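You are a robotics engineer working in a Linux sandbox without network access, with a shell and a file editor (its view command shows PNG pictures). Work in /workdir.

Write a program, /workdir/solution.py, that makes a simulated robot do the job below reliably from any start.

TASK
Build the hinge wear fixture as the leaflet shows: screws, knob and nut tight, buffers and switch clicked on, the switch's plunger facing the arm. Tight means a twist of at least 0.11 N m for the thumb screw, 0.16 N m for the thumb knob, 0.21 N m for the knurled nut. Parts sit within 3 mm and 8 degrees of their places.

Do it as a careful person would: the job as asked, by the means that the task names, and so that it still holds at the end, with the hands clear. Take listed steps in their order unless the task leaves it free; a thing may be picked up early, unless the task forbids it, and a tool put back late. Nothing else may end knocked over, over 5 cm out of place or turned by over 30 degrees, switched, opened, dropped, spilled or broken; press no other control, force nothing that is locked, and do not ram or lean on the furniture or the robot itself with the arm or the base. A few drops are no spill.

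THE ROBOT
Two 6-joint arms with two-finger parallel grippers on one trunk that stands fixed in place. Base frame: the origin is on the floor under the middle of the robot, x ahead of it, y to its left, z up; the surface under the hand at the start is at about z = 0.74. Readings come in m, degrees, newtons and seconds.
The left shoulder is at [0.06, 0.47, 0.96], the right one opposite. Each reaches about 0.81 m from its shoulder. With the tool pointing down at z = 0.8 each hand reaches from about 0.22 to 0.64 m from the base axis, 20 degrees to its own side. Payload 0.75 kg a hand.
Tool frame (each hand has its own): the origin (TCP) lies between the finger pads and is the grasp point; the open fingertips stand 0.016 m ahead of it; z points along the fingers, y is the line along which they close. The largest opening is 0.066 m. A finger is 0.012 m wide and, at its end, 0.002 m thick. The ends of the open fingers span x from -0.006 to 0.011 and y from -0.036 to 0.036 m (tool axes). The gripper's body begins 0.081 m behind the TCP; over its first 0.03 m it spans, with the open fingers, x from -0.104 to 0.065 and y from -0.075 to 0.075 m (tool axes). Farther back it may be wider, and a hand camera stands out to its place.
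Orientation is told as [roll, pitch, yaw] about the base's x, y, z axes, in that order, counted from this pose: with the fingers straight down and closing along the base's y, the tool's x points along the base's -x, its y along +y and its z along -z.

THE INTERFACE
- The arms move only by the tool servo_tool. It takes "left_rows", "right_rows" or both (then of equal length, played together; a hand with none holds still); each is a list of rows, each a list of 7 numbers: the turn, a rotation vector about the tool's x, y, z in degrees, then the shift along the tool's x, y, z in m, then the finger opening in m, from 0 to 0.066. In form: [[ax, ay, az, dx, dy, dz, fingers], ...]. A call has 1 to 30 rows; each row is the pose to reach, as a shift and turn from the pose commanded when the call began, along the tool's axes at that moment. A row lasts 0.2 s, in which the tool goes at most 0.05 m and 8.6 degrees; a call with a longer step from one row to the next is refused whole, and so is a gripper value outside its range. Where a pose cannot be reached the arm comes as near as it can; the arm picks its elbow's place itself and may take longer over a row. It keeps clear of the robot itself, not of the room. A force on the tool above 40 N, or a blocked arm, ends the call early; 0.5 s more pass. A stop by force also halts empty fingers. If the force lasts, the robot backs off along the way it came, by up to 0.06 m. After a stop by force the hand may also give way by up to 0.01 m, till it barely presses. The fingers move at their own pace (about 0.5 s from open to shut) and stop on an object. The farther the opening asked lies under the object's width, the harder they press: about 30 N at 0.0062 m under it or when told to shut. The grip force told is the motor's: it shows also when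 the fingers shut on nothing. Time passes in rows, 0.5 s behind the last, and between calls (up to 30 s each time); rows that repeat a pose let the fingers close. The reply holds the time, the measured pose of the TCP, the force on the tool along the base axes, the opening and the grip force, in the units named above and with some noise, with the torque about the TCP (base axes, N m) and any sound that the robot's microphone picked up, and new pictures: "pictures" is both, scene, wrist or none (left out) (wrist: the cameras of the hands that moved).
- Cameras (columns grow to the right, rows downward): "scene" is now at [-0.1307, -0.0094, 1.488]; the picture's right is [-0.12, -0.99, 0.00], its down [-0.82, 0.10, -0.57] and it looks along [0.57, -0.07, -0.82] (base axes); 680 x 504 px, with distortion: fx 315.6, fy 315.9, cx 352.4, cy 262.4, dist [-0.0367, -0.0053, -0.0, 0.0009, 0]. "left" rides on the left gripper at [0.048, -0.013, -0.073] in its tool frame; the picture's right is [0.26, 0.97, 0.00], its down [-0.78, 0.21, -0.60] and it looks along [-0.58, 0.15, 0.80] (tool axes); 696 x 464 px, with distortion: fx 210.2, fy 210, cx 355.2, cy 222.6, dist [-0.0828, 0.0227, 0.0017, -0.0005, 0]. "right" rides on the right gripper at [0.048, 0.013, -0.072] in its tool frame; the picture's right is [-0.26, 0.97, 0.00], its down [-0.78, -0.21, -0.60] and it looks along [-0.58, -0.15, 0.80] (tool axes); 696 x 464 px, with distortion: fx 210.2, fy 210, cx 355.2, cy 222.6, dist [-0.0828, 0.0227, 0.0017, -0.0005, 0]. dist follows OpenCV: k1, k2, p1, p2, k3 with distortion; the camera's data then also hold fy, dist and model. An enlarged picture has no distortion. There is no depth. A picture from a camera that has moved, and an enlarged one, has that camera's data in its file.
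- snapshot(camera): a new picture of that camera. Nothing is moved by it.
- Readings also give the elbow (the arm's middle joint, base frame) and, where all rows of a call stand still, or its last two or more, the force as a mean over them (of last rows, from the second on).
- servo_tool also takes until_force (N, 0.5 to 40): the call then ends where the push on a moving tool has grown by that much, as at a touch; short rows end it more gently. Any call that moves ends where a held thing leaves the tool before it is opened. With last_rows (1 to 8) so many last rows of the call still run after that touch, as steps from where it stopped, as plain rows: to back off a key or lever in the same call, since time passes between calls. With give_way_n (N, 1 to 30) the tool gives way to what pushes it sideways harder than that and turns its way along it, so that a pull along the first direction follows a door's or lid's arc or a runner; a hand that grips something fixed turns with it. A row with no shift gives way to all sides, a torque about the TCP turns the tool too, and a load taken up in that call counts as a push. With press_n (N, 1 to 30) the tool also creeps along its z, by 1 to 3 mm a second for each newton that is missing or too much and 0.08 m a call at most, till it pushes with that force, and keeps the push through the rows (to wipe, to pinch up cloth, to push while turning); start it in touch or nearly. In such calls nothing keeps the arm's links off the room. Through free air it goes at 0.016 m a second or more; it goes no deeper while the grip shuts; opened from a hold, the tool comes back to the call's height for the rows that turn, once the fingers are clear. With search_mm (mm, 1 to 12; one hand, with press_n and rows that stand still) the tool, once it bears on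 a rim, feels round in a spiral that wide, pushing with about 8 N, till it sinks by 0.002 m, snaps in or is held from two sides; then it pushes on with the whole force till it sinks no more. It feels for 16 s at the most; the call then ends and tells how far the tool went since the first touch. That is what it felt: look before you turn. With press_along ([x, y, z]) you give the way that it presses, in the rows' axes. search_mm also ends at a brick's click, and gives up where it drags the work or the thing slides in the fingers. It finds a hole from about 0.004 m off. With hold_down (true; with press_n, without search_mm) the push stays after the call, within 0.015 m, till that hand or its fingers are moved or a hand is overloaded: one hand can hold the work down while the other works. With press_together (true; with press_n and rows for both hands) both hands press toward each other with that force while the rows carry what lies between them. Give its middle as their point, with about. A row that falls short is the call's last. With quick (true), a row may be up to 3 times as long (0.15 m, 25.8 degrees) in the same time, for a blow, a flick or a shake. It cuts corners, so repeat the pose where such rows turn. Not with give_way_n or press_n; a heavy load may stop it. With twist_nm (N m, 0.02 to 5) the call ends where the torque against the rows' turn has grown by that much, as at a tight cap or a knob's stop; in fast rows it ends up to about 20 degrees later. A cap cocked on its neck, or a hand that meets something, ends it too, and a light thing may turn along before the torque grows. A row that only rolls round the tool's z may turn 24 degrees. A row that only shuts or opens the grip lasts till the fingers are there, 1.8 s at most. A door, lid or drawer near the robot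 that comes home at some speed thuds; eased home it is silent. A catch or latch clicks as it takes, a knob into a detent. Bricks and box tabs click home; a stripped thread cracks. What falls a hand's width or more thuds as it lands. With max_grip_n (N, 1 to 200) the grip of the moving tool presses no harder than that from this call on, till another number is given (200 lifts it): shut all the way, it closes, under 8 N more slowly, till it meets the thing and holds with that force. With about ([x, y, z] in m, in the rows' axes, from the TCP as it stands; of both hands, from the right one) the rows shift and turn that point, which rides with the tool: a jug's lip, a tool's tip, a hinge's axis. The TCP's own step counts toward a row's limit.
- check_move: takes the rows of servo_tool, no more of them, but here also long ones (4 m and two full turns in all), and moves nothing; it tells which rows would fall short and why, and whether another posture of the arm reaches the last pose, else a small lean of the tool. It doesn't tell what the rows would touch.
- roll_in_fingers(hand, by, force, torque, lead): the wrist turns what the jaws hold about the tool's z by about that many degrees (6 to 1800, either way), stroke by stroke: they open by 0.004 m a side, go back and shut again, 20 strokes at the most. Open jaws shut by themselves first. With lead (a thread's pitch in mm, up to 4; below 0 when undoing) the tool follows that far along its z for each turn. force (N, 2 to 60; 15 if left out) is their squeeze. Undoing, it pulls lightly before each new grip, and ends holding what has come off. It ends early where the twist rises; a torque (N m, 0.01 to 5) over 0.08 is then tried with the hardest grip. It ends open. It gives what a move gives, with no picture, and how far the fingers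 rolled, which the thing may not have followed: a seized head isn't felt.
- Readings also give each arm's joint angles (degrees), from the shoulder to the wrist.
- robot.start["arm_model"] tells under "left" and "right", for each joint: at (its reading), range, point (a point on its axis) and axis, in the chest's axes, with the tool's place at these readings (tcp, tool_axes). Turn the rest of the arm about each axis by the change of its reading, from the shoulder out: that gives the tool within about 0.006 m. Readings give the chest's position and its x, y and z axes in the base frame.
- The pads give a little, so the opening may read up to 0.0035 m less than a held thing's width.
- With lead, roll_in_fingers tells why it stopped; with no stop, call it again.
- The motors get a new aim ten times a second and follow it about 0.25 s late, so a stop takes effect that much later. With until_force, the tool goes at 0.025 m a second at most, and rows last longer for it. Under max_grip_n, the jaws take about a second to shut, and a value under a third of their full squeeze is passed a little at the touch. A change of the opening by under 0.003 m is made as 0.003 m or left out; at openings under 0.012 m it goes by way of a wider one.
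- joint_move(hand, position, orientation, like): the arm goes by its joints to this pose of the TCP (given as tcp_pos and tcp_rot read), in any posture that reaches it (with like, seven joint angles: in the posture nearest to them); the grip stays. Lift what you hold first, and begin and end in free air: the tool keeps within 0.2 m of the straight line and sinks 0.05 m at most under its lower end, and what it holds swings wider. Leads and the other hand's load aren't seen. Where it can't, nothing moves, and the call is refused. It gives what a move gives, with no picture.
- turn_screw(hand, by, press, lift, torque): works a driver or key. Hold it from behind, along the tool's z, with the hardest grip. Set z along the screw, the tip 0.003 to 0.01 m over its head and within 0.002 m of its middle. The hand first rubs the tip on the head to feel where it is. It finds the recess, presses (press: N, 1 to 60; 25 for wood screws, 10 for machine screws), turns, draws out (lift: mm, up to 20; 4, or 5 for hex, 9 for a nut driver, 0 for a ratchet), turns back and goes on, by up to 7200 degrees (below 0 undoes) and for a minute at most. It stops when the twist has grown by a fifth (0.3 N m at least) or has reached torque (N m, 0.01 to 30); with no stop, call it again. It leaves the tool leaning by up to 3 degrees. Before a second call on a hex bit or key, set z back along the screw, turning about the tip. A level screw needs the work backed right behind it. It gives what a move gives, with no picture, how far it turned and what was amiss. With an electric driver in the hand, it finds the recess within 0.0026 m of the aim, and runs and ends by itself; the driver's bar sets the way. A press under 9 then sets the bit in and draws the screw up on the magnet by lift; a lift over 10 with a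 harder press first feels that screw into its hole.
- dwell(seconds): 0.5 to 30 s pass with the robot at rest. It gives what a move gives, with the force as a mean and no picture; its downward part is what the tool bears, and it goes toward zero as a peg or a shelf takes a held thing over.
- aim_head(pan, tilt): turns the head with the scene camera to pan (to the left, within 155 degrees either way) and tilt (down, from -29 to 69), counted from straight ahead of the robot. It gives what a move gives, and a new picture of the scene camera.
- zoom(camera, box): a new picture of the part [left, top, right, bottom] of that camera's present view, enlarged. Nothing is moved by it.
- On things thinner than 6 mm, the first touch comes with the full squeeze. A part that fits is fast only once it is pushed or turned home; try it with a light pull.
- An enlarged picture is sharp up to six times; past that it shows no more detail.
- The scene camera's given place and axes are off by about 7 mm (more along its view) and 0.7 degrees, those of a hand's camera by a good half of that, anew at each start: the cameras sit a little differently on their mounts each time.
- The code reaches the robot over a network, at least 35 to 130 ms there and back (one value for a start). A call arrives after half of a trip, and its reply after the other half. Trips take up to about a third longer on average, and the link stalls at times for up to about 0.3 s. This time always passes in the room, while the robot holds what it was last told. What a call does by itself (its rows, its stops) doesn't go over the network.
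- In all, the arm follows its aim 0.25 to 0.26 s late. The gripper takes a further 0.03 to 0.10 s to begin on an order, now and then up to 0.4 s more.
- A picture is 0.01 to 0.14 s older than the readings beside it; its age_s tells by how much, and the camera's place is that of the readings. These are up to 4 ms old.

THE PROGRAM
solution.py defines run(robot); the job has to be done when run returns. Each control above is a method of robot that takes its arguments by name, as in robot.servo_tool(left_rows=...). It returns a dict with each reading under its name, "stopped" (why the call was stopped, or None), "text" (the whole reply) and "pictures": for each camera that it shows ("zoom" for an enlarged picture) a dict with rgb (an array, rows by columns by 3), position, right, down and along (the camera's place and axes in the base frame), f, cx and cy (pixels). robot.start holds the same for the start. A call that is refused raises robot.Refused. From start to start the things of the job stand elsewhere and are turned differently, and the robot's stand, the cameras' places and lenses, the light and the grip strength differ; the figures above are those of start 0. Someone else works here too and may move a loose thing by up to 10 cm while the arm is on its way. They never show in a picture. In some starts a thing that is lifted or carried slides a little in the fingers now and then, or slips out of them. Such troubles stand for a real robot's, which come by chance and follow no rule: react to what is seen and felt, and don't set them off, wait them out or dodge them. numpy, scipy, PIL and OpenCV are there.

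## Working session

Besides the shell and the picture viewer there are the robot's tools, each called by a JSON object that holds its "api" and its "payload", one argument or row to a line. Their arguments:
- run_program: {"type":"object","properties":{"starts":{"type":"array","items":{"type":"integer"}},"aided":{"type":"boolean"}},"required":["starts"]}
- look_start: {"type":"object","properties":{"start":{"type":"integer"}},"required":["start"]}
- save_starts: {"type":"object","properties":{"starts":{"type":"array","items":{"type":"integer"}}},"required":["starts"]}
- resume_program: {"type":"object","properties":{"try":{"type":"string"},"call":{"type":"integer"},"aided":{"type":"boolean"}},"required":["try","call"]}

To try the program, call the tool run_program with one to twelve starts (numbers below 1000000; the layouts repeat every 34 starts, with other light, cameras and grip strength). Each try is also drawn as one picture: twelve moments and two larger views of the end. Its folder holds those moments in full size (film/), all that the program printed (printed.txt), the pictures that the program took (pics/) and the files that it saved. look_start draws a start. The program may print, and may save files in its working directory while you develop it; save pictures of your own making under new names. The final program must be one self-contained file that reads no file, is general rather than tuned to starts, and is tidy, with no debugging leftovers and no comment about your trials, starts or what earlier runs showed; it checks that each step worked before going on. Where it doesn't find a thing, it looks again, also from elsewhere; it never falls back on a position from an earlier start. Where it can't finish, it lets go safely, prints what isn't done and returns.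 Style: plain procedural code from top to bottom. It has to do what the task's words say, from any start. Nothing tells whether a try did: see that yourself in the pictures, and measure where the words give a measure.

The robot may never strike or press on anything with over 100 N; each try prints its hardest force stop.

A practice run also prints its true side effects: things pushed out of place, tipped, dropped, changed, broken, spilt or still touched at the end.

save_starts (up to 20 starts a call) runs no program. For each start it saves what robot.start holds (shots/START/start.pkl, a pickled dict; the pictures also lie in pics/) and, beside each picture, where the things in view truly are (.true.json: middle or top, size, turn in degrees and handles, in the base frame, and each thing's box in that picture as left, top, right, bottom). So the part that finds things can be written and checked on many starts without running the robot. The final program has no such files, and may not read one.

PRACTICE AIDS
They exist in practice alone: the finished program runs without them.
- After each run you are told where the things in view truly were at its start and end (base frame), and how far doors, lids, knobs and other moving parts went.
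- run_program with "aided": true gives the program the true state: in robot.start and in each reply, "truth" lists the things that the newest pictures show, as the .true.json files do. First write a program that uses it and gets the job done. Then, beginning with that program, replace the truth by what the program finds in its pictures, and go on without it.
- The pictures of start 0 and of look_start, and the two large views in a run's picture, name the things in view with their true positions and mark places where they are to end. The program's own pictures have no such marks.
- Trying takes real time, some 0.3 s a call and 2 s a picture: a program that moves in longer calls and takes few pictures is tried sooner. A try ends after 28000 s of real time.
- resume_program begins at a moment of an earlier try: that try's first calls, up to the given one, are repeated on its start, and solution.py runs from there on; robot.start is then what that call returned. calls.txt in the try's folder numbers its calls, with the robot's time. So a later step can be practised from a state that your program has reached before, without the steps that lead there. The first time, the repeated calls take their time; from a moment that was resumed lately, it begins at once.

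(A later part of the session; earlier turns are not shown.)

```bash
cd /workdir/src; cat p7_survey.py
```

```text
# --------------------------------------------------------------------------------------- survey

# Colours against that of the table, as logarithms: brightness, red over green, blue over both.
COLOURS = {"table": (0, 0, 0), "shade": (-0.45, 0.01, -0.02), "grey": (0, -0.06, 0.17), "black": (-1, -0.07, 0.18),
           "navy": (-0.4, -0.28, 0.56), "blue": (-0.4, -0.48, 0.9), "green": (-0.6, -0.6, 0.03),
           "brass": (-0.1, 0.05, -0.34), "yellow": (-0.3, 0.11, -0.92), "gold": (-0.25, 0.17, -0.59),
           "wood": (-0.45, 0.22, -0.31), "copper": (-0.6, 0.44, -0.53), "orange": (-0.55, 0.52, -0.85),
           "red": (-0.8, 0.95, -0.47), "purple": (-0.45, 0.42, 0.6), "white": (0.28, -0.02, 0.06)}
COLOUR_NUMBERS = {name: number for number, name in enumerate(COLOURS)}
TAKEN = -1
LEAFLET_HEIGHT = 280
DECK_EDGE, DECK_HEIGHT = 222, 100
SADDLE_HEIGHT = 16
# The rolls and pitches at which a part that is not round may lie when it is not upright.
TUMBLES = {"bracket": [(20, 0), (-20, 0), (0, 15), (0, -15), (105, 0), (-105, 0), (0, 99), (0, -124)],
           "door arm": [(20, 0), (-20, 0), (0, 9), (0, -9)],
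           "switch": [(90, 0), (-90, 0), (180, 0), (35, 0), (-35, 0), (0, 25), (0, -25)]}


def top_view(lens, camera):
    """Enlarged pictures of the table, joined to one as from straight above with a pixel for each mm."""
    eye, size = lens.T[:3, 3], np.array(lens.rgb.shape[1::-1])
    above = Record(T=shift(*eye) @ turn("z", -90) @ turn("x", 180), f=eye[2], centre=map_pixels(eye))
    pixels = project(lens, box(150, 880, -760, 760, 0, 0))
    low, high = np.maximum(pixels.min(0), 0), np.minimum(pixels.max(0), size)
    tile = (high - low) / [4, 2] + 8
    total, weights = 0, 1e-6
    for corner in np.transpose(grid(np.linspace(low[0], high[0] - tile[0], 4), (low[1], high[1] - tile[1]))):
        view = zoomed(camera, np.r_[corner, corner + tile], lens.T)
        rays = np.array([[1, 0, -view.centre[0]], [0, 1, -view.centre[1]], [0, 0, view.f]])
        H = [[above.f, 0, above.centre[0]], [0, above.f, above.centre[1]], [0, 0, 1]] \
            @ (inverse(above.T) @ view.T)[:3, :3] @ rays
        rows, columns = (np.minimum(np.arange(n), np.arange(n)[::-1]) for n in view.rgb.shape[:2])
        weight = cv2.warpPerspective(np.minimum.outer(rows, columns).astype(np.float32), H, MAP_SIZE)[..., None]
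        total = total + weight * cv2.warpPerspective(view.rgb, H, MAP_SIZE, flags=cv2.INTER_CUBIC)
        weights = weights + weight
    return make_view((total / weights).astype(np.uint8), above.T, above.f, above.centre)


def colour_numbers(view):
    """The nearest known colour for each pixel of a top view; off the table, the pixels count as taken."""
    colours = np.log(view.soft + 8) @ np.array([[1 / 3, 1, -0.5], [1 / 3, -1, -0.5], [1 / 3, 0, 1]], np.float32)
    small, lit = colours[::4, ::4], view.layers[::4, ::4, 0] > 60
    table = np.median(small[40:130, 40:340][lit[40:130, 40:340]], axis=0)
    for tolerance in (2.5, 1.5, 1):
        bare = length((small - table) / [0.14, 0.025, 0.04], axis=2)[..., None] < tolerance
        sums = sum(cv2.GaussianBlur(np.dstack([small * bare, bare]), (0, 0), s) * k for s, k in ((8, 1), (40, 0.05)))
        table = sums[..., :3] / (sums[..., 3:] + 1e-9)
    colours = (colours - cv2.resize(table, MAP_SIZE)) * np.float32([0.25, 1.4, 1])
    known = np.float32(list(COLOURS.values())) * np.float32([0.25, 1.4, 1])
    numbers = (2 * colours @ known.T - (known ** 2).sum(1)).argmax(2).astype(np.int8)
    numbers[numbers == COLOUR_NUMBERS["white"]] = COLOUR_NUMBERS["grey"]
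    bare = max(patches(length(colours, axis=2) < 0.06, 15), key=cv2.contourArea)
    numbers[paint(np.zeros(numbers.shape, np.uint8), bare, 1) == 0] = TAKEN
    return numbers


def coloured(numbers, colours):
    return np.isin(numbers, [COLOUR_NUMBERS[colour] for colour in colours.split("/")])


def patches(mask, width):
    """The outlines of the mask's areas that are wider than the width, holes counted in."""
    def outlines(image):
        return cv2.findContours(image, cv2.RETR_EXTERNAL, cv2.CHAIN_APPROX_SIMPLE)[0]

    whole = cv2.drawContours(np.zeros(mask.shape, np.uint8), outlines(mask.astype(np.uint8)), -1, 1, cv2.FILLED)
    kernel = cv2.getStructuringElement(cv2.MORPH_ELLIPSE, (width, width))
    return [points[:, 0] for points in outlines(cv2.morphologyEx(whole, cv2.MORPH_OPEN, kernel))]


def sketch(view, thing, T):
    """The thing's silhouette, with 1 for its main colour and 2 for the other, and where that begins in the view."""
    pieces = sorted(thing.solids, key=lambda piece: moved(T, piece.middle)[2])
    pixels = [project(view, moved(T, piece.points)) for piece in pieces]
    low = np.floor(np.vstack(pixels).min(0)).astype(int) - 5
    image = np.zeros((np.ceil(np.vstack(pixels).max(0)).astype(int) + 6 - low)[::-1], np.uint8)
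    for piece, points in zip(pieces, pixels):
        paint(image, points - low, 1 if piece is thing.solids[0] else len(thing.colours))
    return image, low


def window(low, shape):
    return np.ix_(*(np.clip(np.arange(a, a + n), 0, most - 1) for a, n, most in zip(low[::-1], shape, MAP_SIZE[::-1])))


def likeness(view, thing, T, reach):
    """How well the colours of a top view match the thing near the pose, and the pose that matches best."""
    image, low = sketch(view, thing, T)
    numbers = view.numbers[window(low - reach, np.add(image.shape, 2 * reach))]
    main, other, bare = (np.float32(coloured(numbers, c)) for c in (thing.colours[0], thing.colours[-1], "table"))
    other *= 5 if thing.name == "switch" else 1
    kernel = np.ones((3, 3))
    core = cv2.erode(np.uint8(image == 1), kernel)
    rim = (cv2.dilate(image, kernel, iterations=4) > 0) & (cv2.dilate(image, kernel) == 0)
    scores = sum(cv2.matchTemplate(seen, np.float32(where), cv2.TM_CCORR)
                 for seen, where in ((main - bare / 2, core), (other - bare / 4, image == 2), (-main, rim)))
    row, column = np.unravel_index(scores.argmax(), scores.shape)
    scale = 1 - moved(T, thing.middle)[2] / view.f
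    return scores.max() / (core.sum() + np.sum(image == 2)), shift((reach - row) * scale, (reach - column) * scale) @ T


def take_out(view, thing):
    """Marks the pixels that the thing accounts for."""
    image, low = sketch(view, thing, thing.T)
    area = window(low, image.shape)
    numbers = view.numbers[area]
    for k, colour in enumerate(thing.colours):
        near = cv2.dilate(np.uint8(image == k + 1), np.ones((5, 5))) > 0
        numbers[near & (coloured(numbers, colour) | (k > 0) | (thing.width > 0))] = TAKEN
    view.numbers[area] = numbers


def rested(view, thing, T):
    """The pose, moved along the line of sight till the thing rests on what is under it."""
    eye, points = view.T[:3, 3], np.vstack([corners(thing.solids), thing.middle * [1, 1, 0]])
    for _ in range(2):
        at, ray = moved(T, points), eye - moved(T, thing.middle)
        T = shift(*ray / ray[2] * (view.ground[map_cells(at)] - at[:, 2]).max()) @ T
    return T


def attitudes(thing):
    """The ways in which the thing may lie, and how unlikely each is."""
    if not thing.round:
        ways = [(yaw, 0, 0) for yaw in range(0, 360, 4)]
        ways += [(yaw, roll, pitch) for yaw in range(0, 360, 12) for roll, pitch in TUMBLES.get(thing.name, ())]
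        yaws, rolls, pitches = np.transpose(ways)
        return turn("z", yaws) @ turn("x", rolls) @ turn("y", pitches), 0.15 * ((rolls != 0) | (pitches != 0))
    yaws, tilts = grid(range(0, 360, 15), range(0, 91 if thing.even else 181, 15))
    yaws, tilts = (angles[((yaws == 0) | (tilts % 180 > 0)) & (thing.stands | (tilts > 40))] for angles in (yaws, tilts))
    return turn("z", yaws) @ turn("y", tilts), 0.11 * (tilts % 90 > 0) + 0.05 * (tilts != 90 * (not thing.stands))


def find(view, thing):
    """Looks for the thing all over a top view; gives its likely poses, the best one first."""
    main = np.float32(coloured(view.numbers, thing.colours[0]))
    size = np.sqrt(np.prod(np.sort(np.ptp(thing.solids[0].points, axis=0))[1:]))
    density = cv2.blur(cv2.blur(main, (int(size * 0.7),) * 2), (int(size * 0.5),) * 2)
    if "washer" in thing.name:
        density *= 1 + cv2.dilate(np.uint8(view.ground == SADDLE_HEIGHT), np.ones((31, 31)))
    turns, doubts = attitudes(thing)
    found = []
    for _ in range(4):
        row, column = np.unravel_index(density.argmax(), density.shape)
        if density[row, column] < 0.15 or any(entry[0] > 1.75 for entry in found):
            break
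        cv2.circle(density, (int(column), int(row)), int(size), 0, cv2.FILLED)
        starts = shift(880 - row, 760 - column) @ turns @ shift(*-thing.solids[0].middle)
        matches = [likeness(view, thing, rested(view, thing, T), int(0.35 * size + 6) + 60 * (thing.name == "door arm"))
                   for T in starts]
        scores = np.array([score for score, _ in matches]) - doubts
        if scores.max() < 0.2:
            continue
        scores += thing.round * (lean(turns) % 180 < 1)
        for _ in range(12 if thing.round else 4):
            k = scores.argmax()
            T, tip = rested(view, thing, matches[k][1]), 5 if doubts[k] > 0.1 else 0.1
            errors = freedom(moved(T, thing.middle), (tip, tip, 4), (4, 4, 4))
            edges = fit(view, thing.shape, T, errors, 10, (3, 2, 1.5, 1, 0.7, 0.5))
            on_saddle = "washer" in thing.name and abs(T[2, 3] - SADDLE_HEIGHT) < 1 and doubts[k] == 0
            found.append((likeness(view, thing, edges.T, 1)[0] + edges.support - doubts[k] + on_saddle / 2,
                          rested(view, thing, tidied(thing, edges.T))))
            found[-1] += (likeness(view, thing, edges.T, 1)[0], edges.support) #D
            scores[differences(thing, turns, turns[k]) < 20] = -1
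    found.sort(key=lambda entry: -entry[0])
    state.scores = np.array([(f[0], f[2], f[3], lean(f[1])) for f in found]) #D
    found = [f[:2] for f in found] #D
    return [T for score, T in found if score > max(0.9, found[0][0] - 0.25)]


def differences(thing, poses, T):
    """By how many degrees the thing lies otherwise in the poses than in T."""
    return np.max([angle_between(poses[..., :3, k], T[:3, k]) for k in ((2,) if thing.round else (0, 2))], axis=0)


def note_surroundings(view):
    """Notes the robot's deck, and the leaflet and whatever else stands at the back, as obstacles."""
    state.surroundings = np.zeros(MAP_SIZE[::-1], np.float32)
    for points in patches(np.pad(view.numbers > COLOUR_NUMBERS["shade"], ((1, 0), (0, 0)), constant_values=True), 61):
        if points[:, 1].min() < 5:
            paint(state.surroundings, points, LEAFLET_HEIGHT)
    state.surroundings = cv2.dilate(state.surroundings, np.ones((11, 11)))
    paint(state.surroundings, map_pixels(box(0, DECK_EDGE, -760, 760, 0, 0)), DECK_HEIGHT)


def read_table(view, whole):
    """Finds the things that have no known place in a top view; in one of the whole table, the fixture too."""
    state.report = [] #D
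    view.numbers, view.ground = colour_numbers(view), np.zeros(MAP_SIZE[::-1], np.float32)
    if whole:
        state.spare = cv2.distanceTransform(np.uint8(view.numbers != TAKEN), cv2.DIST_L2, 3)
    for thing in sorted(state.things.values(), key=lambda thing: thing.base is None and thing is not state.fixture):
        if thing is state.fixture and whole:
            poses = find(view, thing)
            if not poses:
                raise Trouble("the fixture is not to be seen")
            thing.T = poses[0] if thing.T is None else thing.T
            move_fixture(poses[0])
        elif thing.T is None:
            thing.guesses = find(view, thing)
            if not thing.guesses:
                continue
            thing.T = thing.guesses[0]
        state.report.append((thing.name, state.scores)) #D
        take_out(view, thing)
        view.blockers.append((thing.shape, thing.T, 1.0))
        if not thing.width:
            view.ground = np.maximum(view.ground, cv2.erode(height_map([thing]), np.ones((5, 5))))
        if thing is state.fixture:
            if whole:
                note_surroundings(view)
            view.numbers[state.surroundings > 0] = TAKEN


def scene_view():
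    park(*HANDS)
    picture = state.robot.aim_head(pan=0, tilt=55)["pictures"]["scene"]
    T = state.scene_error @ told_pose(picture)
    return top_view(make_view(picture["rgb"], T, picture["f"], (picture["cx"], picture["cy"])), "scene")


def survey():
    """Finds the fixture and all loose things anew."""
    view = scene_view()
    for thing in placed(state.fixture):
        thing.T = thing.T if thing.base else None
    read_table(view, True)
    show_table(view) #D


def look_for(thing):
    """Looks for a thing that the head's camera has missed, from above with the hands' cameras."""
    for hand, x, y in product(HANDS, (420, 560), (80, 330)):
        if thing.T is None:
            lens = state.arms[hand].lens
            eye = np.array([x, y * np.sign(SHOULDER[hand][1]), 340])
            T = tool_poses(heading(eye - SHOULDER[hand]), 30, 180)
            bring_over(hand, shift(*eye - moved(T, state.arms[hand].mount[:3, 3])) @ T)
            lens.T = camera_pose(hand)
            view = top_view(lens, hand)
            read_table(view, False)
            show_table(view) #D
    if thing.T is None:
        raise Trouble(f"the {thing.name} is nowhere to be seen")
```

```bash
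cd /workdir/src; cat p8_handle.py
```

```text
# ------------------------------------------------------------------------------------- handling

def centre(thing):
    return moved(thing.T, thing.middle)


def tidied(thing, T):
    """The pose with an even thing's top up, a nearly upright one upright, and a round one's y axis level."""
    if thing.even and lean(T) > 90:
        T = T @ shift(z=thing.height) @ turn("y", 180)
    if min(lean(T), 180 - lean(T)) < 6:
        middle = moved(T, thing.middle)
        T = shift(*middle) @ aligning(T[:3, 2], np.array([0, 0, np.sign(T[2, 2])])) @ shift(*-middle) @ T
    elif thing.round:
        T = T @ turn("z", heading(T[2, :2]))
    return T


def move_fixture(T):
    change = T @ inverse(state.fixture.T)
    for thing in placed():
        if thing is state.fixture or thing.base:
            thing.T = change @ thing.T


def in_the_way(*left_out):
    """What may hide a thing from a camera, apart from the things left out."""
    return [(thing.shape, thing.T, 1.0) for thing in placed(*left_out)] \
        + [(arm.held.shape, true_tool(hand) @ arm.grip, 1.5) for hand, arm in state.arms.items() if arm.held]


def pixels_per_mm(view, point):
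    return view.f / length(point - view.T[:3, 3])


def spot(hand, thing, slack):
    """Finds a thing within slack of its place in the hand's camera, and tells how it has moved."""
    view = hand_view(hand, moved(thing.T, thing.cloud), 2 * slack + 4)
    view.blockers += in_the_way(thing)
    old, before = thing.T, centre(thing)

    def attempt(T, tip):
        middle = moved(T, thing.middle)
        return fit(view, thing.shape, T, freedom(middle, (tip, tip, 6), (slack, slack, 2)),
                   int(1.4 * slack * pixels_per_mm(view, middle)), (8, 6, 4, 3, 2, 1.5, 1))

    found = attempt(old, 0.5 if abs(wrapped(4 * lean(old))) < 12 else 5)
    others = thing.guesses[1:6] if found.support < (0.9 if thing.round else 0.75) else []
    if found.support < 0.7 and thing.round and not thing.base:
        turns = attitudes(thing)[0]
        others += [shift(*before) @ R @ shift(*-thing.middle) for R in turns[::len(turns) // 40 | 1]]
    elif found.support < 0.7 and not thing.base:
        pivot = thing.solids[0].middle
        rolls, pitches = grid(range(-24, 25, 12), range(-20, 21, 10))
        others += list(old @ shift(*pivot) @ turn("x", rolls) @ turn("y", pitches) @ shift(*-pivot))
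    for T in others:
        other = attempt(T, 8)
        found = other if other.support > found.support + 0.05 else found
    show("spot " + thing.name, view, found) #D
    if found.support < (0.45 if thing.base else 0.6):
        raise Trouble(f"the {thing.name} is not where it was")
    new = tidied(thing, found.T)
    axis = new[:3, 2] * (-1 if thing.even and new[:3, 2] @ old[:3, 2] < 0 else 1)
    swing = aligning(old[:3, 2], axis) if thing.round else pose((new @ inverse(old))[:3, :3], (0, 0, 0))
    change = shift(*moved(new, thing.middle)) @ swing @ shift(*-before)
    thing.T, thing.guesses = change @ old, []
    say("spot", centre(thing) - before, to_twist(swing)[:3], "at", centre(thing), lean(thing.T).round()) #D
    return change


def slide(hand, T, speed=0.3):
    """Moves along a straight line to the tool pose."""
    start = true_tool(hand)
    twist = to_twist(inverse(start) @ T)
    shares = np.linspace(0, 1, int(length(twist[3:]) / 12 + length(twist[:3]) / 8) + 2)[1:]
    goals = joints_for(hand, np.array([start @ from_twist(twist * share) for share in shares]))
    if np.isnan(goals).any():
        raise Trouble("a place is out of reach")
    travel(hand, goals, speed)


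def lower(hand, T):
    """Slides slowly to the tool pose, or as far as it goes."""
    with suppress(Blocked):
        slide(hand, T, 0.1)


def miss(hand, T):
    """How far the held thing's foot, else the pads' middle, is from where the tool pose would have it."""
    point = state.arms[hand].grip[:3, 3] if state.arms[hand].held else PAD
    return moved(true_tool(hand), point) - moved(T, point)


def settle(hand, T, tolerance):
    """Comes down on the tool pose, again and again with a better aim, till it is met. Gives that aim."""
    aim = T
    for attempt in range(5):
        if attempt:
            aim = shift(*np.clip(miss(hand, T), -3, 3) * [-0.5, -0.5, -0.3]) @ aim
            slide(hand, shift(z=7) @ aim, 0.2)
        slide(hand, aim, 0.1)
        say("settle", miss(hand, T)) #D
        if length(miss(hand, T) / [1, 1, 3]) < tolerance:
            break
    return aim


def lift(hand):
    """Rises straight up till the fingers and what they hold are clear."""
    arm, tool = state.arms[hand], true_tool(hand)
    map_room(arm.held)
    points = np.vstack([pair(FINGER_END, arm.gap)] + ([moved(arm.grip, arm.held.cloud)] if arm.held else []))
    heights = np.arange(25, 101, 5)
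    rise = heights[np.argmax((room(shift(z=heights) @ tool, points) > 14) | (heights == 100))] + 12
    while rise > 0 and not joints_for(hand, shift(z=rise) @ tool)[2] > 18:
        rise -= 5
    slide(hand, shift(z=rise) @ tool)


def grips(hand, width):
    """Whether the fingers have shut on something that wide."""
    return abs(state.arms[hand].gap - width + 1.5) < 3.5


def check_hold(hand):
    """Measures how the held thing sits in the fingers."""
    arm = state.arms[hand]
    thing, tool = arm.held, true_tool(hand)
    if not grips(hand, arm.width):
        raise Trouble(f"the {thing.name} is not in the fingers")
    T = tool @ arm.grip
    view = hand_view(hand, moved(T, thing.cloud), 12)
    pad = moved(tool, PAD)

    def attempt(pivot, slack):
        errors = np.vstack([freedom(pad, (0.5, slack, 1), (slack, 0.4, slack), tool),
                            freedom(T[:3, 3], (0, 0, 5 * (len(thing.spins) > 2)), 0, T)])
        start = tool @ shift(*PAD) @ turn("y", pivot) @ shift(*-PAD) @ arm.grip
        return fit(view, thing.shape, start, errors, int(2 * slack * pixels_per_mm(view, pad)), (6, 4, 3, 2, 1.5, 1))

    found = attempt(0, 1.5)
    if found.support < 0.85:
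        slipped = best_fit([attempt(pivot, 5) for pivot in (0, -10, 10, -22, 22)])
        say("  slipped?", round(found.support, 2), round(slipped.support, 2)) #D
        found = slipped if slipped.support > found.support + 0.08 else found
    show("hold " + thing.name, view, found) #D
    if found.support < 0.25:
        raise Trouble(f"the {thing.name} sits badly in the fingers")
    say("hold", "gap", round(arm.gap, 1), "turn", to_twist(inverse(tool) @ found.T @ inverse(arm.grip))[:3], "shift", moved(inverse(tool) @ found.T, thing.grips[0]) - moved(arm.grip, thing.grips[0])) #D
    arm.grip = inverse(tool) @ found.T


def pick(hand, thing, tool, width):
    """Takes the thing up with the tool pose, unless it turns out to lie otherwise than was thought."""
    arm, between_pads = state.arms[hand], moved(inverse(thing.T) @ tool, PAD)
    above = max(45, moved(thing.T, thing.cloud)[:, 2].max() - tool[2, 3] + 30)
    arm.opening = FULL_OPENING
    bring_over(hand, shift(z=above) @ tool)
    change = spot(hand, thing, 12)
    if length(to_twist(change)[:3]) > 10:
        thing.T = tidied(thing, thing.T)
        return False
    map_room(thing)
    opening = widened(width, 10 + np.clip(gripper_room(tool[None], widened(width, 10))[0] - 3, 0, 8))
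    tool = change @ tool
    slide(hand, shift(z=26) @ tool)
    tool = spot(hand, thing, 3) @ tool
    arm.opening = opening
    slide(hand, shift(z=18) @ tool, 0.1)
    settle(hand, tool, 1.4)
    if miss(hand, tool)[2] > 3.5:
        raise Trouble(f"the fingers do not get round the {thing.name}")
    grip = inverse(true_tool(hand)) @ thing.T
    arm.grip = shift(y=-moved(grip, between_pads)[1]) @ grip
    arm.held, arm.width, arm.taken_at, thing.T, thing.base = thing, width, tool, None, None
    set_opening(hand, 0)
    lift(hand)
    check_hold(hand)
    return True


def holding_pose(hand, place, planned):
    """The tool pose near the planned one that brings the held thing to the place."""
    arm = state.arms[hand]
    tools = place @ turn("z", np.arange(360.0) if arm.held.round else [0]) @ inverse(arm.grip)
    return tools[length(to_twist(inverse(planned) @ tools)[:, :3], axis=1).argmin()]


def let_go(hand):
    arm = state.arms[hand]
    thing, arm.held = arm.held, None
    thing.T = tidied(thing, true_tool(hand) @ arm.grip)
    set_opening(hand, arm.width + 7)
    lift(hand)


def touch_down(hand, tool):
    """Lowers the hand to the tool pose or, if that comes first, till it meets something."""
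    slide(hand, shift(z=12) @ tool)
    for height in (6, 2, -2):
        lower(hand, shift(z=height) @ tool)
        if miss(hand, tool)[2] > height + 3:
            break
    say("touch down", miss(hand, tool)) #D


def put_down(hand, place, planned):
    thing = state.arms[hand].held
    bring_over(hand, shift(z=40) @ planned)
    check_hold(hand)
    touch_down(hand, holding_pose(hand, place, planned))
    let_go(hand)
    thing.T = shift(z=place[2, 3] - thing.T[2, 3]) @ thing.T


def fetch(thing, seat, rise, aside=False):
    """Gets the thing into a hand in a way that suits the seat; with aside, onto a free place of the table."""
    for _ in range(7):
        look_for(thing)
        move = route(thing, seat, rise, aside)
        if pick(move.hand, thing, move.pick, move.width):
            if not move.final:
                put_down(move.hand, move.place, move.put)
            if move.final or aside:
                return move
    raise Trouble(f"the {thing.name} does not come to lie well")


def sight_fixture(hand, target):
    """Measures where the fixture lies from the hand as it stands, most closely at the target, which moves with it."""
    fixture = state.fixture
    view = hand_view(hand, target + np.array(box(-80, 80, -80, 80, 20 - target[2], 10)), 0)
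    view.blockers += in_the_way(fixture)
    found = fit(view, fixture.shape, fixture.T, freedom(target, (0.3, 0.3, 1), (2, 2, 2)), 20, (5, 3, 2, 1.5, 1))
    if found.support < 0.75:
        pushed = fit(view, fixture.shape, fixture.T, freedom(target, (0.3, 0.3, 4), (8, 8, 2)), 50, WIDE[3:])
        found = pushed if pushed.support > found.support + 0.1 else found
    show("seat fixture", view, found) #D
    if found.support < 0.5:
        raise Trouble("the fixture is not where it was")
    say("fixture", moved(found.T @ inverse(fixture.T), target) - target, to_twist(found.T @ inverse(fixture.T))[:3]) #D
    target = moved(found.T @ inverse(fixture.T), target)
    move_fixture(found.T)
    return target


def sight_base(hand, base, target):
    """Measures the fixture, and then more closely the part of it that takes the next one."""
    target = sight_fixture(hand, target)
    view = hand_view(hand, target + np.array(box(-22, 22, -22, 22, -15, 5)), 0)
    view.blockers += in_the_way(base)
    start = base.T
    if base.base:
        start = seat_of(base) @ turn("z", heading((inverse(seat_of(base)) @ base.T)[:3, 0]))
    errors = np.vstack([freedom(start[:3, 3], (0, 0, base.name == "door arm"), 0), freedom(target, 0, (0.7, 0.7, 1.2))])
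    found = fit(view, base.shape, start, errors, 0, (12, 8, 6) * bool(base.base) + (4, 3, 2, 1.5, 1))
    show("seat " + base.name, view, found) #D
    say("base", moved(found.T @ inverse(start), target) - target, "strain", round(getattr(found, "strain", 0), 1)) #D
    if found.support > 0.5 and base.base:
        base.T = found.T
    elif found.support > 0.5 and found.strain < 3.5:
        move_fixture(found.T)


def viewing_pose(hand, entry, target):
    """A tool pose over the entry from which the camera looks down on the target past the held thing."""
    arm = state.arms[hand]
    bearing, distance, height = grid(np.radians(range(0, 360, 30)), range(0, 61, 10), (14, 40, 70))
    tools = shift(distance * np.cos(bearing), distance * np.sin(bearing), height) @ entry
    costs = np.minimum(posture_costs(hand, tools, 10) + crowding(gripper_room(tools, arm.gap)), 99)
    cameras = tools @ arm.mount
    sights = target - cameras[:, :3, 3]
    costs += distance / 10 + height / 25 + np.maximum(angle_between(sights, np.array([0, 0, -1.0])) - 48, 0) / 3
    costs += np.maximum(angle_between(sights, cameras[:, :3, 2]) - 35, 0)
    fingers = finger_shape(arm.gap) + finger_roots(arm.gap)
    for k, tool in enumerate(tools):
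        eye, points = arm.mount[:3, 3], moved(inverse(tool), target + circle(7, 0)[::4])
        to_thing = inverse(arm.grip)
        costs[k] += 10 * np.mean(hidden(fingers, eye, points, 1)
                                 | hidden(arm.held.shape, moved(to_thing, eye), moved(to_thing, points), 1))
    say("lookout", distance[costs.argmin()], height[costs.argmin()], "from vertical", angle_between(sights, np.array([0, 0, -1.0]))[costs.argmin()].round(), "cost", costs.min().round(1)) #D
    return tools[costs.argmin()]
```

```bash
cd /workdir/src; cat p9_job.py
```

```text
# ---------------------------------------------------------------- bringing the fixture within reach

def footprint(T):
    return map_pixels(moved(T, box(-155, 155, -75, 75, 0, 0)))


def lane(goal):
    """For each pixel of the map, how far it is from what the fixture sweeps on its way to the goal."""
    area = paint(np.ones(MAP_SIZE[::-1], np.uint8), np.vstack([footprint(state.fixture.T), footprint(goal)]), 0)
    return cv2.distanceTransform(area, cv2.DIST_L2, 3)


def least_under(thing, distances):
    return distances[map_cells(moved(thing.T, thing.cloud))].min()


def reach_cost(T):
    """How awkward it is, with the fixture at T, to work on it from above."""
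    points = moved(T, [(-123, 20, 70), (-123, -20, 70), (-75, 0, 130), (85, 0, 133), (20, 54, 70)])
    tools = shift(*points.T) @ tool_poses(0, [0, 0, 0, 0, 15], 0)
    return np.minimum(np.min([posture_costs(hand, tools, 20) for hand in HANDS], axis=0), [99, 99, 99, 99, 9]).sum()


def working_place():
    """The place for the fixture that is best to reach and disturbs least."""
    start, options = state.fixture.T, []
    square = turn("z", 90 * np.sign(heading(start[:3, 0])))
    for goal in shift(*grid(range(400, 521, 10), range(-100, 101, 10))) @ square:
        if state.spare[map_cells(moved(goal, box(-150, 150, -70, 70, 0, 0)))].min() > 4:
            cost = np.mean([reach_cost(shift(x, y) @ goal) for x, y in ((0, 0), (4, 5), (4, -5))])
            options.append((cost + abs(goal[0, 3] - start[0, 3]) / 60 + abs(goal[1, 3] - start[1, 3]) / 25, goal))
    for _, goal in sorted(options, key=lambda option: option[0]):
        rack = state.things["rack"]
        if rack.T is None or least_under(rack, lane(goal)) > 10:
            return goal
    raise Trouble("there is no place for the fixture within reach")


def leaning_tools(points, opening, rise, distance=0):
    """Tool poses of all leans with the pads' middle that far short of the points, and what they cost each hand."""
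    k, bearing, tilt, spin = grid(range(len(points)), range(-90, 91, 15), range(0, 61, 10), (0, 180))
    tools = shift(*np.array(points)[k].T) @ tool_poses(bearing, tilt, spin) @ shift(*-PAD - [0, 0, distance])
    return tools, tool_costs(tools, opening, rise)


def pulling_tool(hand, point, way, hooks):
    """The best tool pose to pull with: shut fingertips standing on the point, or fingers round a post there."""
    map_room()
    tools, costs = leaning_tools([point + [0, 0, 14 * hooks]], 1 if hooks else 32, 45)
    costs += posture_costs(hand, shift(*way) @ tools, 45)
    costs += 15 * tools[:, 0, 2] ** 2 if hooks else 30 * (1 - abs(tools[:, 0, 1]))
    costs[1 - HANDS.index(hand)] = np.inf
    tool = cheapest(tools, costs)[1]
    tips = moved(tool, [(-1.9, 0, 15.7), (8.1, 0, 15.7)])
    return shift(*(point - tips[tips[:, 2].argmin()]) * hooks) @ tool


def pull_fixture(goal):
    """Draws the fixture to the goal, with one hand pressed into the block's pocket and the other one on a post."""
    fixture = state.fixture
    near = -np.sign(fixture.T[0, 1])
    hook, grip = HANDS if near < 0 else HANDS[::-1]
    tools, ways = {}, {}
    for hand, point in ((grip, (128.1, near * 50, 44)), (hook, (-103, near * 20, 39.5))):
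        ways[hand] = (moved(goal, point) - moved(fixture.T, point)) * [1, 1, 0]
        hold = inverse(fixture.T) @ pulling_tool(hand, moved(fixture.T, point), ways[hand], hand == hook)
        state.arms[hand].opening = 0 if hand == hook else 34
        go_to(hand, joints_for(hand, shift(z=45) @ fixture.T @ hold))
        sight_base(hand, fixture, moved(fixture.T, point))
        tools[hand] = fixture.T @ hold
        slide(hand, shift(z=12) @ tools[hand])
        settle(hand, shift(z=2) @ tools[hand], 1.5)
        say("pull", hand, 180 - lean(tools[hand]), heading(tools[hand][:3, 2]), to_twist(hold)[3:], miss(hand, tools[hand]), ways[hand]) #D
    set_opening(grip, 0)
    slide(hook, shift(z=-4) @ tools[hook], 0.1)
    tools[hook] = shift(-3.5, 0, miss(hook, tools[hook])[2]) @ tools[hook]
    forces = {hook: np.array([-8.0, 0, -12]), grip: np.array([-8.0, 0, 0])}
    ends = np.r_[0, np.linspace(0, 1, int(max(length(way) for way in ways.values()) / 15) + 3), 1]
    for share, end in zip(ends, ends[1:]):
        commands = {}
        for hand, way in ways.items():
            goals = joints_for(hand, shift(*np.outer(way, np.linspace(share, end, 5))) @ tools[hand])
            loads = [bend(hand, q, forces[hand] * (end > 0 or [0, 0, 1])) for q in goals]
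            commands[hand] = (aimed(goals[0], goals) + np.clip(loads, -5, 5))[1:]
        send(commands)
        lags = {hand: miss(hand, shift(*way * end) @ tools[hand]) for hand, way in ways.items()}
        for hand, lag in lags.items():
            forces[hand] = np.clip(forces[hand] - 0.6 * (lag - np.clip(lag, -4, 4)), (-20, -5, -10), (0, 5, 0))
            say("pulled", hand, lag, forces[hand], state.reply[hand + "_force"]) #D
        forces[hook][2] = 0.6 * forces[hook][0] - 10 - state.setbacks
        if abs(lags[hook][2]) > 5 or length(lags[hook]) > 19 or not grips(grip, 15.7):
            break
    for hand in HANDS:
        relax(hand)
    move_fixture(shift(*moved(true_tool(grip), PAD)[:2] - moved(tools[grip], PAD)[:2]) @ fixture.T)
    set_opening(grip, 34)
    for hand in HANDS:
        lift(hand)


def bring_within_reach():
    """Clears the way and draws the fixture nearer, till the fingers can work on it from above."""
    for _ in range(8):
        goal = working_place()
        say("goal", to_twist(goal), reach_cost(goal), "now", to_twist(state.fixture.T), reach_cost(state.fixture.T)) #D
        now, best = reach_cost(state.fixture.T), reach_cost(goal)
        if now < best + 3 or (now < 99 and length(footprint(state.fixture.T) - footprint(goal), axis=1).max() < 15):
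            return
        distances = lane(goal)
        berths = {name: 55 if name == "switch" else 10 for name in STEPS}
        in_lane = [thing for thing in placed()
                   if not thing.base and least_under(thing, distances) < berths.get(thing.name, 0)]
        for thing in sorted(in_lane, key=lambda thing: berths[thing.name] - thing.height):
            state.spare[distances < berths[thing.name] + 8] = 0
            fetch(thing, goal @ on_fixture(thing), 60, aside=True)
        if not in_lane:
            pull_fixture(goal)
        survey()
        checkpoint("cleared" if in_lane else "pulled") #D
    raise Trouble("the fixture does not come within reach")


# ------------------------------------------------------------------------------------- assembly

def step(base, seat, depth, stop=0, twist=0, clicks=False, hang=8.5, tilt=8):
    """Where a part sits on its base, how far it slides on, how much higher it may hang at first, how much it may tilt.

    At the stop above its seat, a thread takes it, to be tightened to the twist in N m, or a catch that clicks.
    """
    return Record(base=base, seat=shift(*seat), depth=depth, stop=stop, twist=twist, clicks=clicks,
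                  hang=stop or hang, tilt=tilt)


STEPS = {"bracket": step("fixture", (-75, 0, 40), 3, hang=0, tilt=1.7),
         "first screw": step("bracket", (-48, 20, -7), 12, 5.5, 0.11),
         "second screw": step("bracket", (-48, -20, -7), 12, 5.5, 0.11),
         "thrust washer": step("bracket", (0, 0, 5), 80),
         "bearing": step("bracket", (0, 0, 9), 76),
         "door arm": step("bracket", (0, 0, 23), 62, hang=0.5),
         "bush": step("bracket", (0, 0, 24), 61, hang=10.5),
         "sleeve": step("bracket", (0, 0, 43), 42),
         "top washer": step("bracket", (0, 0, 63), 22),
         "knob": step("bracket", (0, 0, 67.5), 17.5, 7.5, 0.16),
         "black disc": step("door arm", (160, 0, 12), 53),
         "silver disc": step("door arm", (160, 0, 24), 41),
         "gold disc": step("door arm", (160, 0, 36), 29),
         "nut": step("door arm", (160, 0, 48), 17, 7.5, 0.21),
         "switch": step("fixture", (20, 52, 46.7), 8.2, 1.5, clicks=True),
         "first buffer": step("fixture", (128.1, 50, 55.2), 11.8, 1.5, clicks=True),
         "second buffer": step("fixture", (128.1, -50, 55.2), 11.8, 1.5, clicks=True)}


def on_fixture(thing):
    """The part's pose in the fixture's frame when all is built."""
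    if thing is state.fixture:
        return np.eye(4)
    return on_fixture(state.things[STEPS[thing.name].base]) @ STEPS[thing.name].seat


def seat_of(thing):
    return state.things[STEPS[thing.name].base].T @ STEPS[thing.name].seat


def raised(thing):
    """How high the part is above its seat."""
    return (inverse(seat_of(thing)) @ thing.T)[2, 3]


def sits(thing, T, height):
    """Whether the part in the pose T is on its seat, or straight above it by no more than the height."""
    off = inverse(seat_of(thing)) @ T
    return length(off[:2, 3]) < 3 and off[2, 3] < height + 3 and lean(off) < STEPS[thing.name].tilt


def slide_on(hand, tool, task):
    """Lowers the held part from its entry to its stop; tells how high above the seat it comes to rest.

    Where it catches, it is lifted a little and tried with another aim.
    """
    depth, stop = task.depth, task.stop
    aim = shift(z=-depth - 3) @ settle(hand, shift(z=depth + 3) @ tool, 0.7)
    height, catches = depth + 3, 0
    while True:
        height = max(height - 8, stop - 4)
        lower(hand, shift(z=height) @ aim)
        off = miss(hand, tool)
        say("  down", round(height, 1), off, state.reply[hand + "_force"]) #D
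        if off[2] < stop + 2.5 and height < stop:
            return off[2]
        if off[2] > height + 4:
            catches += 1
            if catches > (3 if off[2] < task.hang + 2.5 else 8):
                return off[2]
            radius = 1.1 * np.sqrt(catches - 1) if off[2] > depth - 2.5 else 0.25 * (catches - 1)
            search = radius * np.array([np.cos(2.4 * catches), np.sin(2.4 * catches)])
            aim, height = shift(*search - 0.6 * np.clip(off[:2], -2, 2)) @ aim, off[2] + 3
            slide(hand, shift(z=height + 1) @ aim, 0.15)


def put_on(thing):
    """Fetches the part and slides it onto its seat, as far as it goes without turning or force."""
    task = STEPS[thing.name]
    base = state.things[task.base]
    move = fetch(thing, shift(z=max(task.stop, 3)) @ seat_of(thing), task.depth + 20 - task.stop)
    hand = move.hand
    checkpoint("fetched " + thing.name) #D
    for attempt in range(4):
        map_room()
        target = moved(seat_of(thing), [0, 0, task.depth])
        tool = holding_pose(hand, seat_of(thing), move.put)
        lookout = viewing_pose(hand, shift(z=task.depth) @ tool, target)
        if not attempt:
            bring_over(hand, shift(z=12) @ lookout)
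        slide(hand, lookout)
        check_hold(hand)
        sight_base(hand, base, target)
        tool = holding_pose(hand, seat_of(thing), move.put)
        slide(hand, shift(z=task.depth + 11) @ tool)
        state.clicked = False
        height = slide_on(hand, tool, task)
        if height < task.hang + 2.5:
            break
        slide(hand, shift(z=task.depth + 14) @ tool)
    else:
        raise Trouble(f"the {thing.name} does not go on")
    relax(hand)
    checkpoint("on " + thing.name) #D
    let_go(hand)
    thing.base, thing.T = base, shift(z=height) @ seat_of(thing)
    check_seat(hand, thing, task.hang)


def ease_in(bush):
    """Stirs the door arm round the pin till the bush drops into its hole."""
    door_arm = state.things["door arm"]
    map_room(door_arm)
    tools = door_arm.T @ grasps(door_arm)[0]
    hand, tool = cheapest(tools, tool_costs(tools, door_arm.width + 12, 60))
    state.arms[hand].opening = door_arm.width + 16
    bring_over(hand, shift(z=60) @ tool)
    slide(hand, shift(z=15) @ tool)
    settle(hand, tool, 1.4)
    relax(hand)
    set_opening(hand, 0)
    tool, angles = true_tool(hand), np.arange(1, 49) * np.pi / 6
    radii = np.minimum(angles / 4, 2 * (angles[-1] - angles))
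    travel(hand, joints_for(hand, shift(radii * np.cos(angles), radii * np.sin(angles), 1) @ tool))
    relax(hand)
    set_opening(hand, door_arm.width + 12)
    lift(hand)
    bush.T = seat_of(bush)
    check_seat(hand, bush, 4)


def check_seat(hand, thing, height):
    """Sees that the part sits on its seat, or at most by the height above it; in doubt, from other sides too."""
    looks = []
    while len(looks) < 3:
        if looks:
            map_room()
            tools, costs = leaning_tools([moved(thing.T, [0, 0, thing.height])], FULL_OPENING, 10, 45)
            hand, tool = cheapest(tools, costs + state.chance.uniform(0, 12, costs.shape))
            bring_over(hand, tool)
        set_opening(hand, FULL_OPENING)
        sight_fixture(hand, centre(thing))
        seat = seat_of(thing)
        view = hand_view(hand, moved(thing.T, thing.cloud), 14)
        view.blockers += in_the_way(thing)
        errors = freedom(moved(seat, thing.grips[0] * [0, 0, 1]), 1, (0.7, 0.7, 3))
        found = best_fit([fit(view, thing.shape, shift(z=z) @ seat, errors, 0, (8, 6, 4, 3, 2, 1.5, 1))
                          for z in range(0, int(height) + 13, 3)])
        show("check " + thing.name, view, found) #D
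        off = to_twist(inverse(seat) @ found.T)
        say("check", thing.name, off) #D
        if found.support > 0.45 and sits(thing, found.T, height):
            thing.T = seat @ (shift(z=off[5] * (off[5] > 2.3)) if thing.round else turn("z", off[2]))
            return
        looks.append(found)
    if best_fit(looks).support > 0.55:
        thing.T = best_fit(looks).T
    else:
        thing.T = thing.base = None
    raise Trouble(f"the {thing.name} does not sit on its seat")


def tighten(thing):
    """Screws the part down stroke by stroke, and then slowly up to its twist."""
    task = STEPS[thing.name]
    map_room(thing)
    opening, spins = thing.width + 7, np.arange(-150, 151, 5)
    tools = seat_of(thing) @ shift(z=thing.height - 4) @ turn("z", np.arange(360)) @ TOOL_DOWN @ shift(-1, 0, -PAD[2])
    hand = cheapest(tools, tool_costs(tools, opening, 20))[0]
    arm, angles = state.arms[hand], joints_for(hand, tools)[:, 5]
    tools = tools[abs(angles - spins[:, None]).argmin(1)]
    blocked = np.flatnonzero(np.r_[True, gripper_room(tools, opening) < 3, True])
    k = np.diff(blocked).argmax()
    tool, first, last = tools[blocked[k]], spins[blocked[k]], spins[blocked[k + 1] - 2]
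    say("tighten", hand, first, last) #D
    arm.opening = FULL_OPENING
    bring_over(hand, shift(z=task.stop + 28) @ tool)
    tool = shift(*spot(hand, thing, 2)[:2, 3]) @ tool
    arm.opening = opening + 6
    slide(hand, shift(z=task.stop + 18) @ tool, 0.1)

    def grip_anew():
        rest = arm.command * [1, 1, 1, 1, 1, 0]
        back = [rest + [0, 0, 0, 0, 0, angle] for angle in np.linspace(arm.q[5], first, int(abs(arm.q[5] - first) / 23) + 2)]
        send({hand: back[:1] * 2 + back + back[-1:]}, [arm.opening] + [opening] * (len(back) + 2))
        say("   at", miss(hand, tool)) #D
        if length(miss(hand, tool)) > 2.3:
            slide(hand, shift(z=7) @ tool, 0.2)
            settle(hand, tool, 0.8)
            relax(hand)
        set_opening(hand, 0)
        if not grips(hand, thing.width):
            raise Trouble(f"the fingers miss the {thing.name}")

    def roll(angle, **options):
        rows = [arm.command + [0, 0, 0, 0, 0, a] for a in np.linspace(0, angle, int(angle / 9) + 2)[1:]]
        reply = send({hand: rows + rows[-1:]}, **options)
        return np.inf if reply["stopped"] else (arm.command - arm.q - friction(arm.q))[5] / JOINT_GIVE[5]

    def snug():
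        """Turns on in small steps till the twist is well over what is asked; tells the most that was felt."""
        grip_anew()
        twists = [0]
        while max(twists) < 1.4 * task.twist and len(twists) < 12 and arm.command[5] + 4 < last:
            twists.append(roll(4))
        say("snug", np.array(twists), round(arm.gap, 1), state.reply[hand + "_wrist_torque"]) #D
        return max(twists)

    turned, felt = 0, []
    while sum(twist > 1.4 * task.twist for twist in felt) < 2 and sum(twist > 1.1 * task.twist for twist in felt) < 4:
        if turned > 360 * (task.depth + 5):
            raise Trouble(f"the {thing.name} turns without getting tight")
        if felt and felt[-1] > 0.8 * task.twist:
            felt.append(snug())
        else:
            grip_anew()
            felt = [min(roll(last - first, twist_nm=task.twist), task.twist)]
            say("stroke", turned, round(felt[0], 3), round(arm.gap, 1), state.reply[hand + "_wrist_torque"]) #D
        turned += last - first
    set_opening(hand, opening)
    thing.T = seat_of(thing)
    lift(hand)
    check_seat(hand, thing, 0)


def press_home(thing):
    """Presses on the part with the fingertips, harder and harder, till it clicks or is down on its seat."""
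    task = STEPS[thing.name]
    opening = 0 if task.clicks else 14
    map_room(thing)
    hand, tool = cheapest(*leaning_tools([moved(thing.T, [0, 0, thing.height + 6])], opening + 1, 35))
    state.arms[hand].opening = FULL_OPENING
    bring_over(hand, shift(z=30) @ tool)
    tool = shift(*spot(hand, thing, 2)[:2, 3]) @ tool
    set_opening(hand, opening)
    settle(hand, shift(z=5) @ tool, 0.7)
    with suppress(Blocked):
        slide(hand, shift(z=-2) @ tool, 0.05)
        touch = miss(hand, tool)[2]
        for force in range(4, 37, 4):
            if state.clicked or miss(hand, tool)[2] < touch - max(raised(thing) + 1, 5):
                break
            goal = joints_for(hand, shift(z=miss(hand, tool)[2]) @ tool)
            load = bend(hand, goal, [0, 0, -force])
            rows = spaced(hand, [goal - droop(goal) + load + np.clip(load / 0.3, -1, 1) * friction(goal)], 0.1)
            send({hand: rows + rows[-1:]})
            say("press", force, miss(hand, tool), state.reply[hand + "_force"], state.clicked) #D
    thing.T = seat_of(thing)
    lift(hand)
    check_seat(hand, thing, 0)
    if task.clicks and not state.clicked and state.setbacks < 3:
        raise Trouble(f"the {thing.name} does not click")


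def mount(thing):
    task = STEPS[thing.name]
    if not thing.base or not sits(thing, thing.T, task.hang):
        put_on(thing)
        checkpoint("put " + thing.name) #D
    if thing.name == "bush" and raised(thing) > 7:
        ease_in(thing)
    if task.twist:
        tighten(thing)
    elif not state.clicked if task.clicks else thing.round and raised(thing) > 2.3:
        press_home(thing)


# -------------------------------------------------------------------------------------- the job

def prepare():
    """Finds the fixture, learns the errors of the arms and of the head's camera from it, and finds the parts."""
    view = scene_view()
    read_table(view, True)
    calibrate()
    fixture = state.fixture
    found = fit(make_view(view.rgb, view.T, view.f, view.centre), fixture.shape, fixture.T,
                freedom(view.T[:3, 3], 0.7, 7), 30, WIDE[5:])
    say("scene", found.support, to_twist(fixture.T @ inverse(found.T))) #D
    if found.support > 0.6:
        state.scene_error = fixture.T @ inverse(found.T) @ state.scene_error
    survey()


def clear_hands():
    """Sets down what a hand still holds where it came from, lets go and parks the arms."""
    for hand, arm in state.arms.items():
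        if state.room is None:
            travel(hand, [parking(hand)])
        elif arm.held and grips(hand, arm.width):
            lift(hand)
            bring_over(hand, shift(z=40) @ arm.taken_at)
            touch_down(hand, arm.taken_at)
            let_go(hand)
        elif length(arm.q - parking(hand)) > 5:
            arm.held = None
            relax(hand)
            set_opening(hand, arm.opening or arm.gap + 9)
            lift(hand)
    park(*HANDS)


def persist(action, *things):
    """Does the action. After a setback it clears the hands, looks at everything anew and tries another way."""
    for state.setbacks in range(7):
        try:
            if state.setbacks:
                clear_hands()
            if state.setbacks and action is not prepare:
                survey()
                bring_within_reach()
            action(*things)
            return
        except (Trouble, state.robot.Refused, ValueError, np.linalg.LinAlgError) as trouble:
            print("Setback:", trouble)
            say("SETBACK", trouble); state.room is None or checkpoint("setback") #D
            if state.setbacks >= 3: break #D
            if not isinstance(trouble, Trouble): import traceback; say(traceback.format_exc()) #D
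    raise Trouble("too many setbacks")


def run(robot):
    start_up(robot)
    to_do = list(STEPS)
    try:
        persist(prepare)
        checkpoint("prepared") #D
        persist(bring_within_reach)
        while to_do:
            persist(mount, state.things[to_do[0]])
            checkpoint("mounted " + to_do[0]) #D
            to_do.pop(0)
    except Trouble:
        print("Not done:", ", ".join(to_do))
    clear_hands()
```

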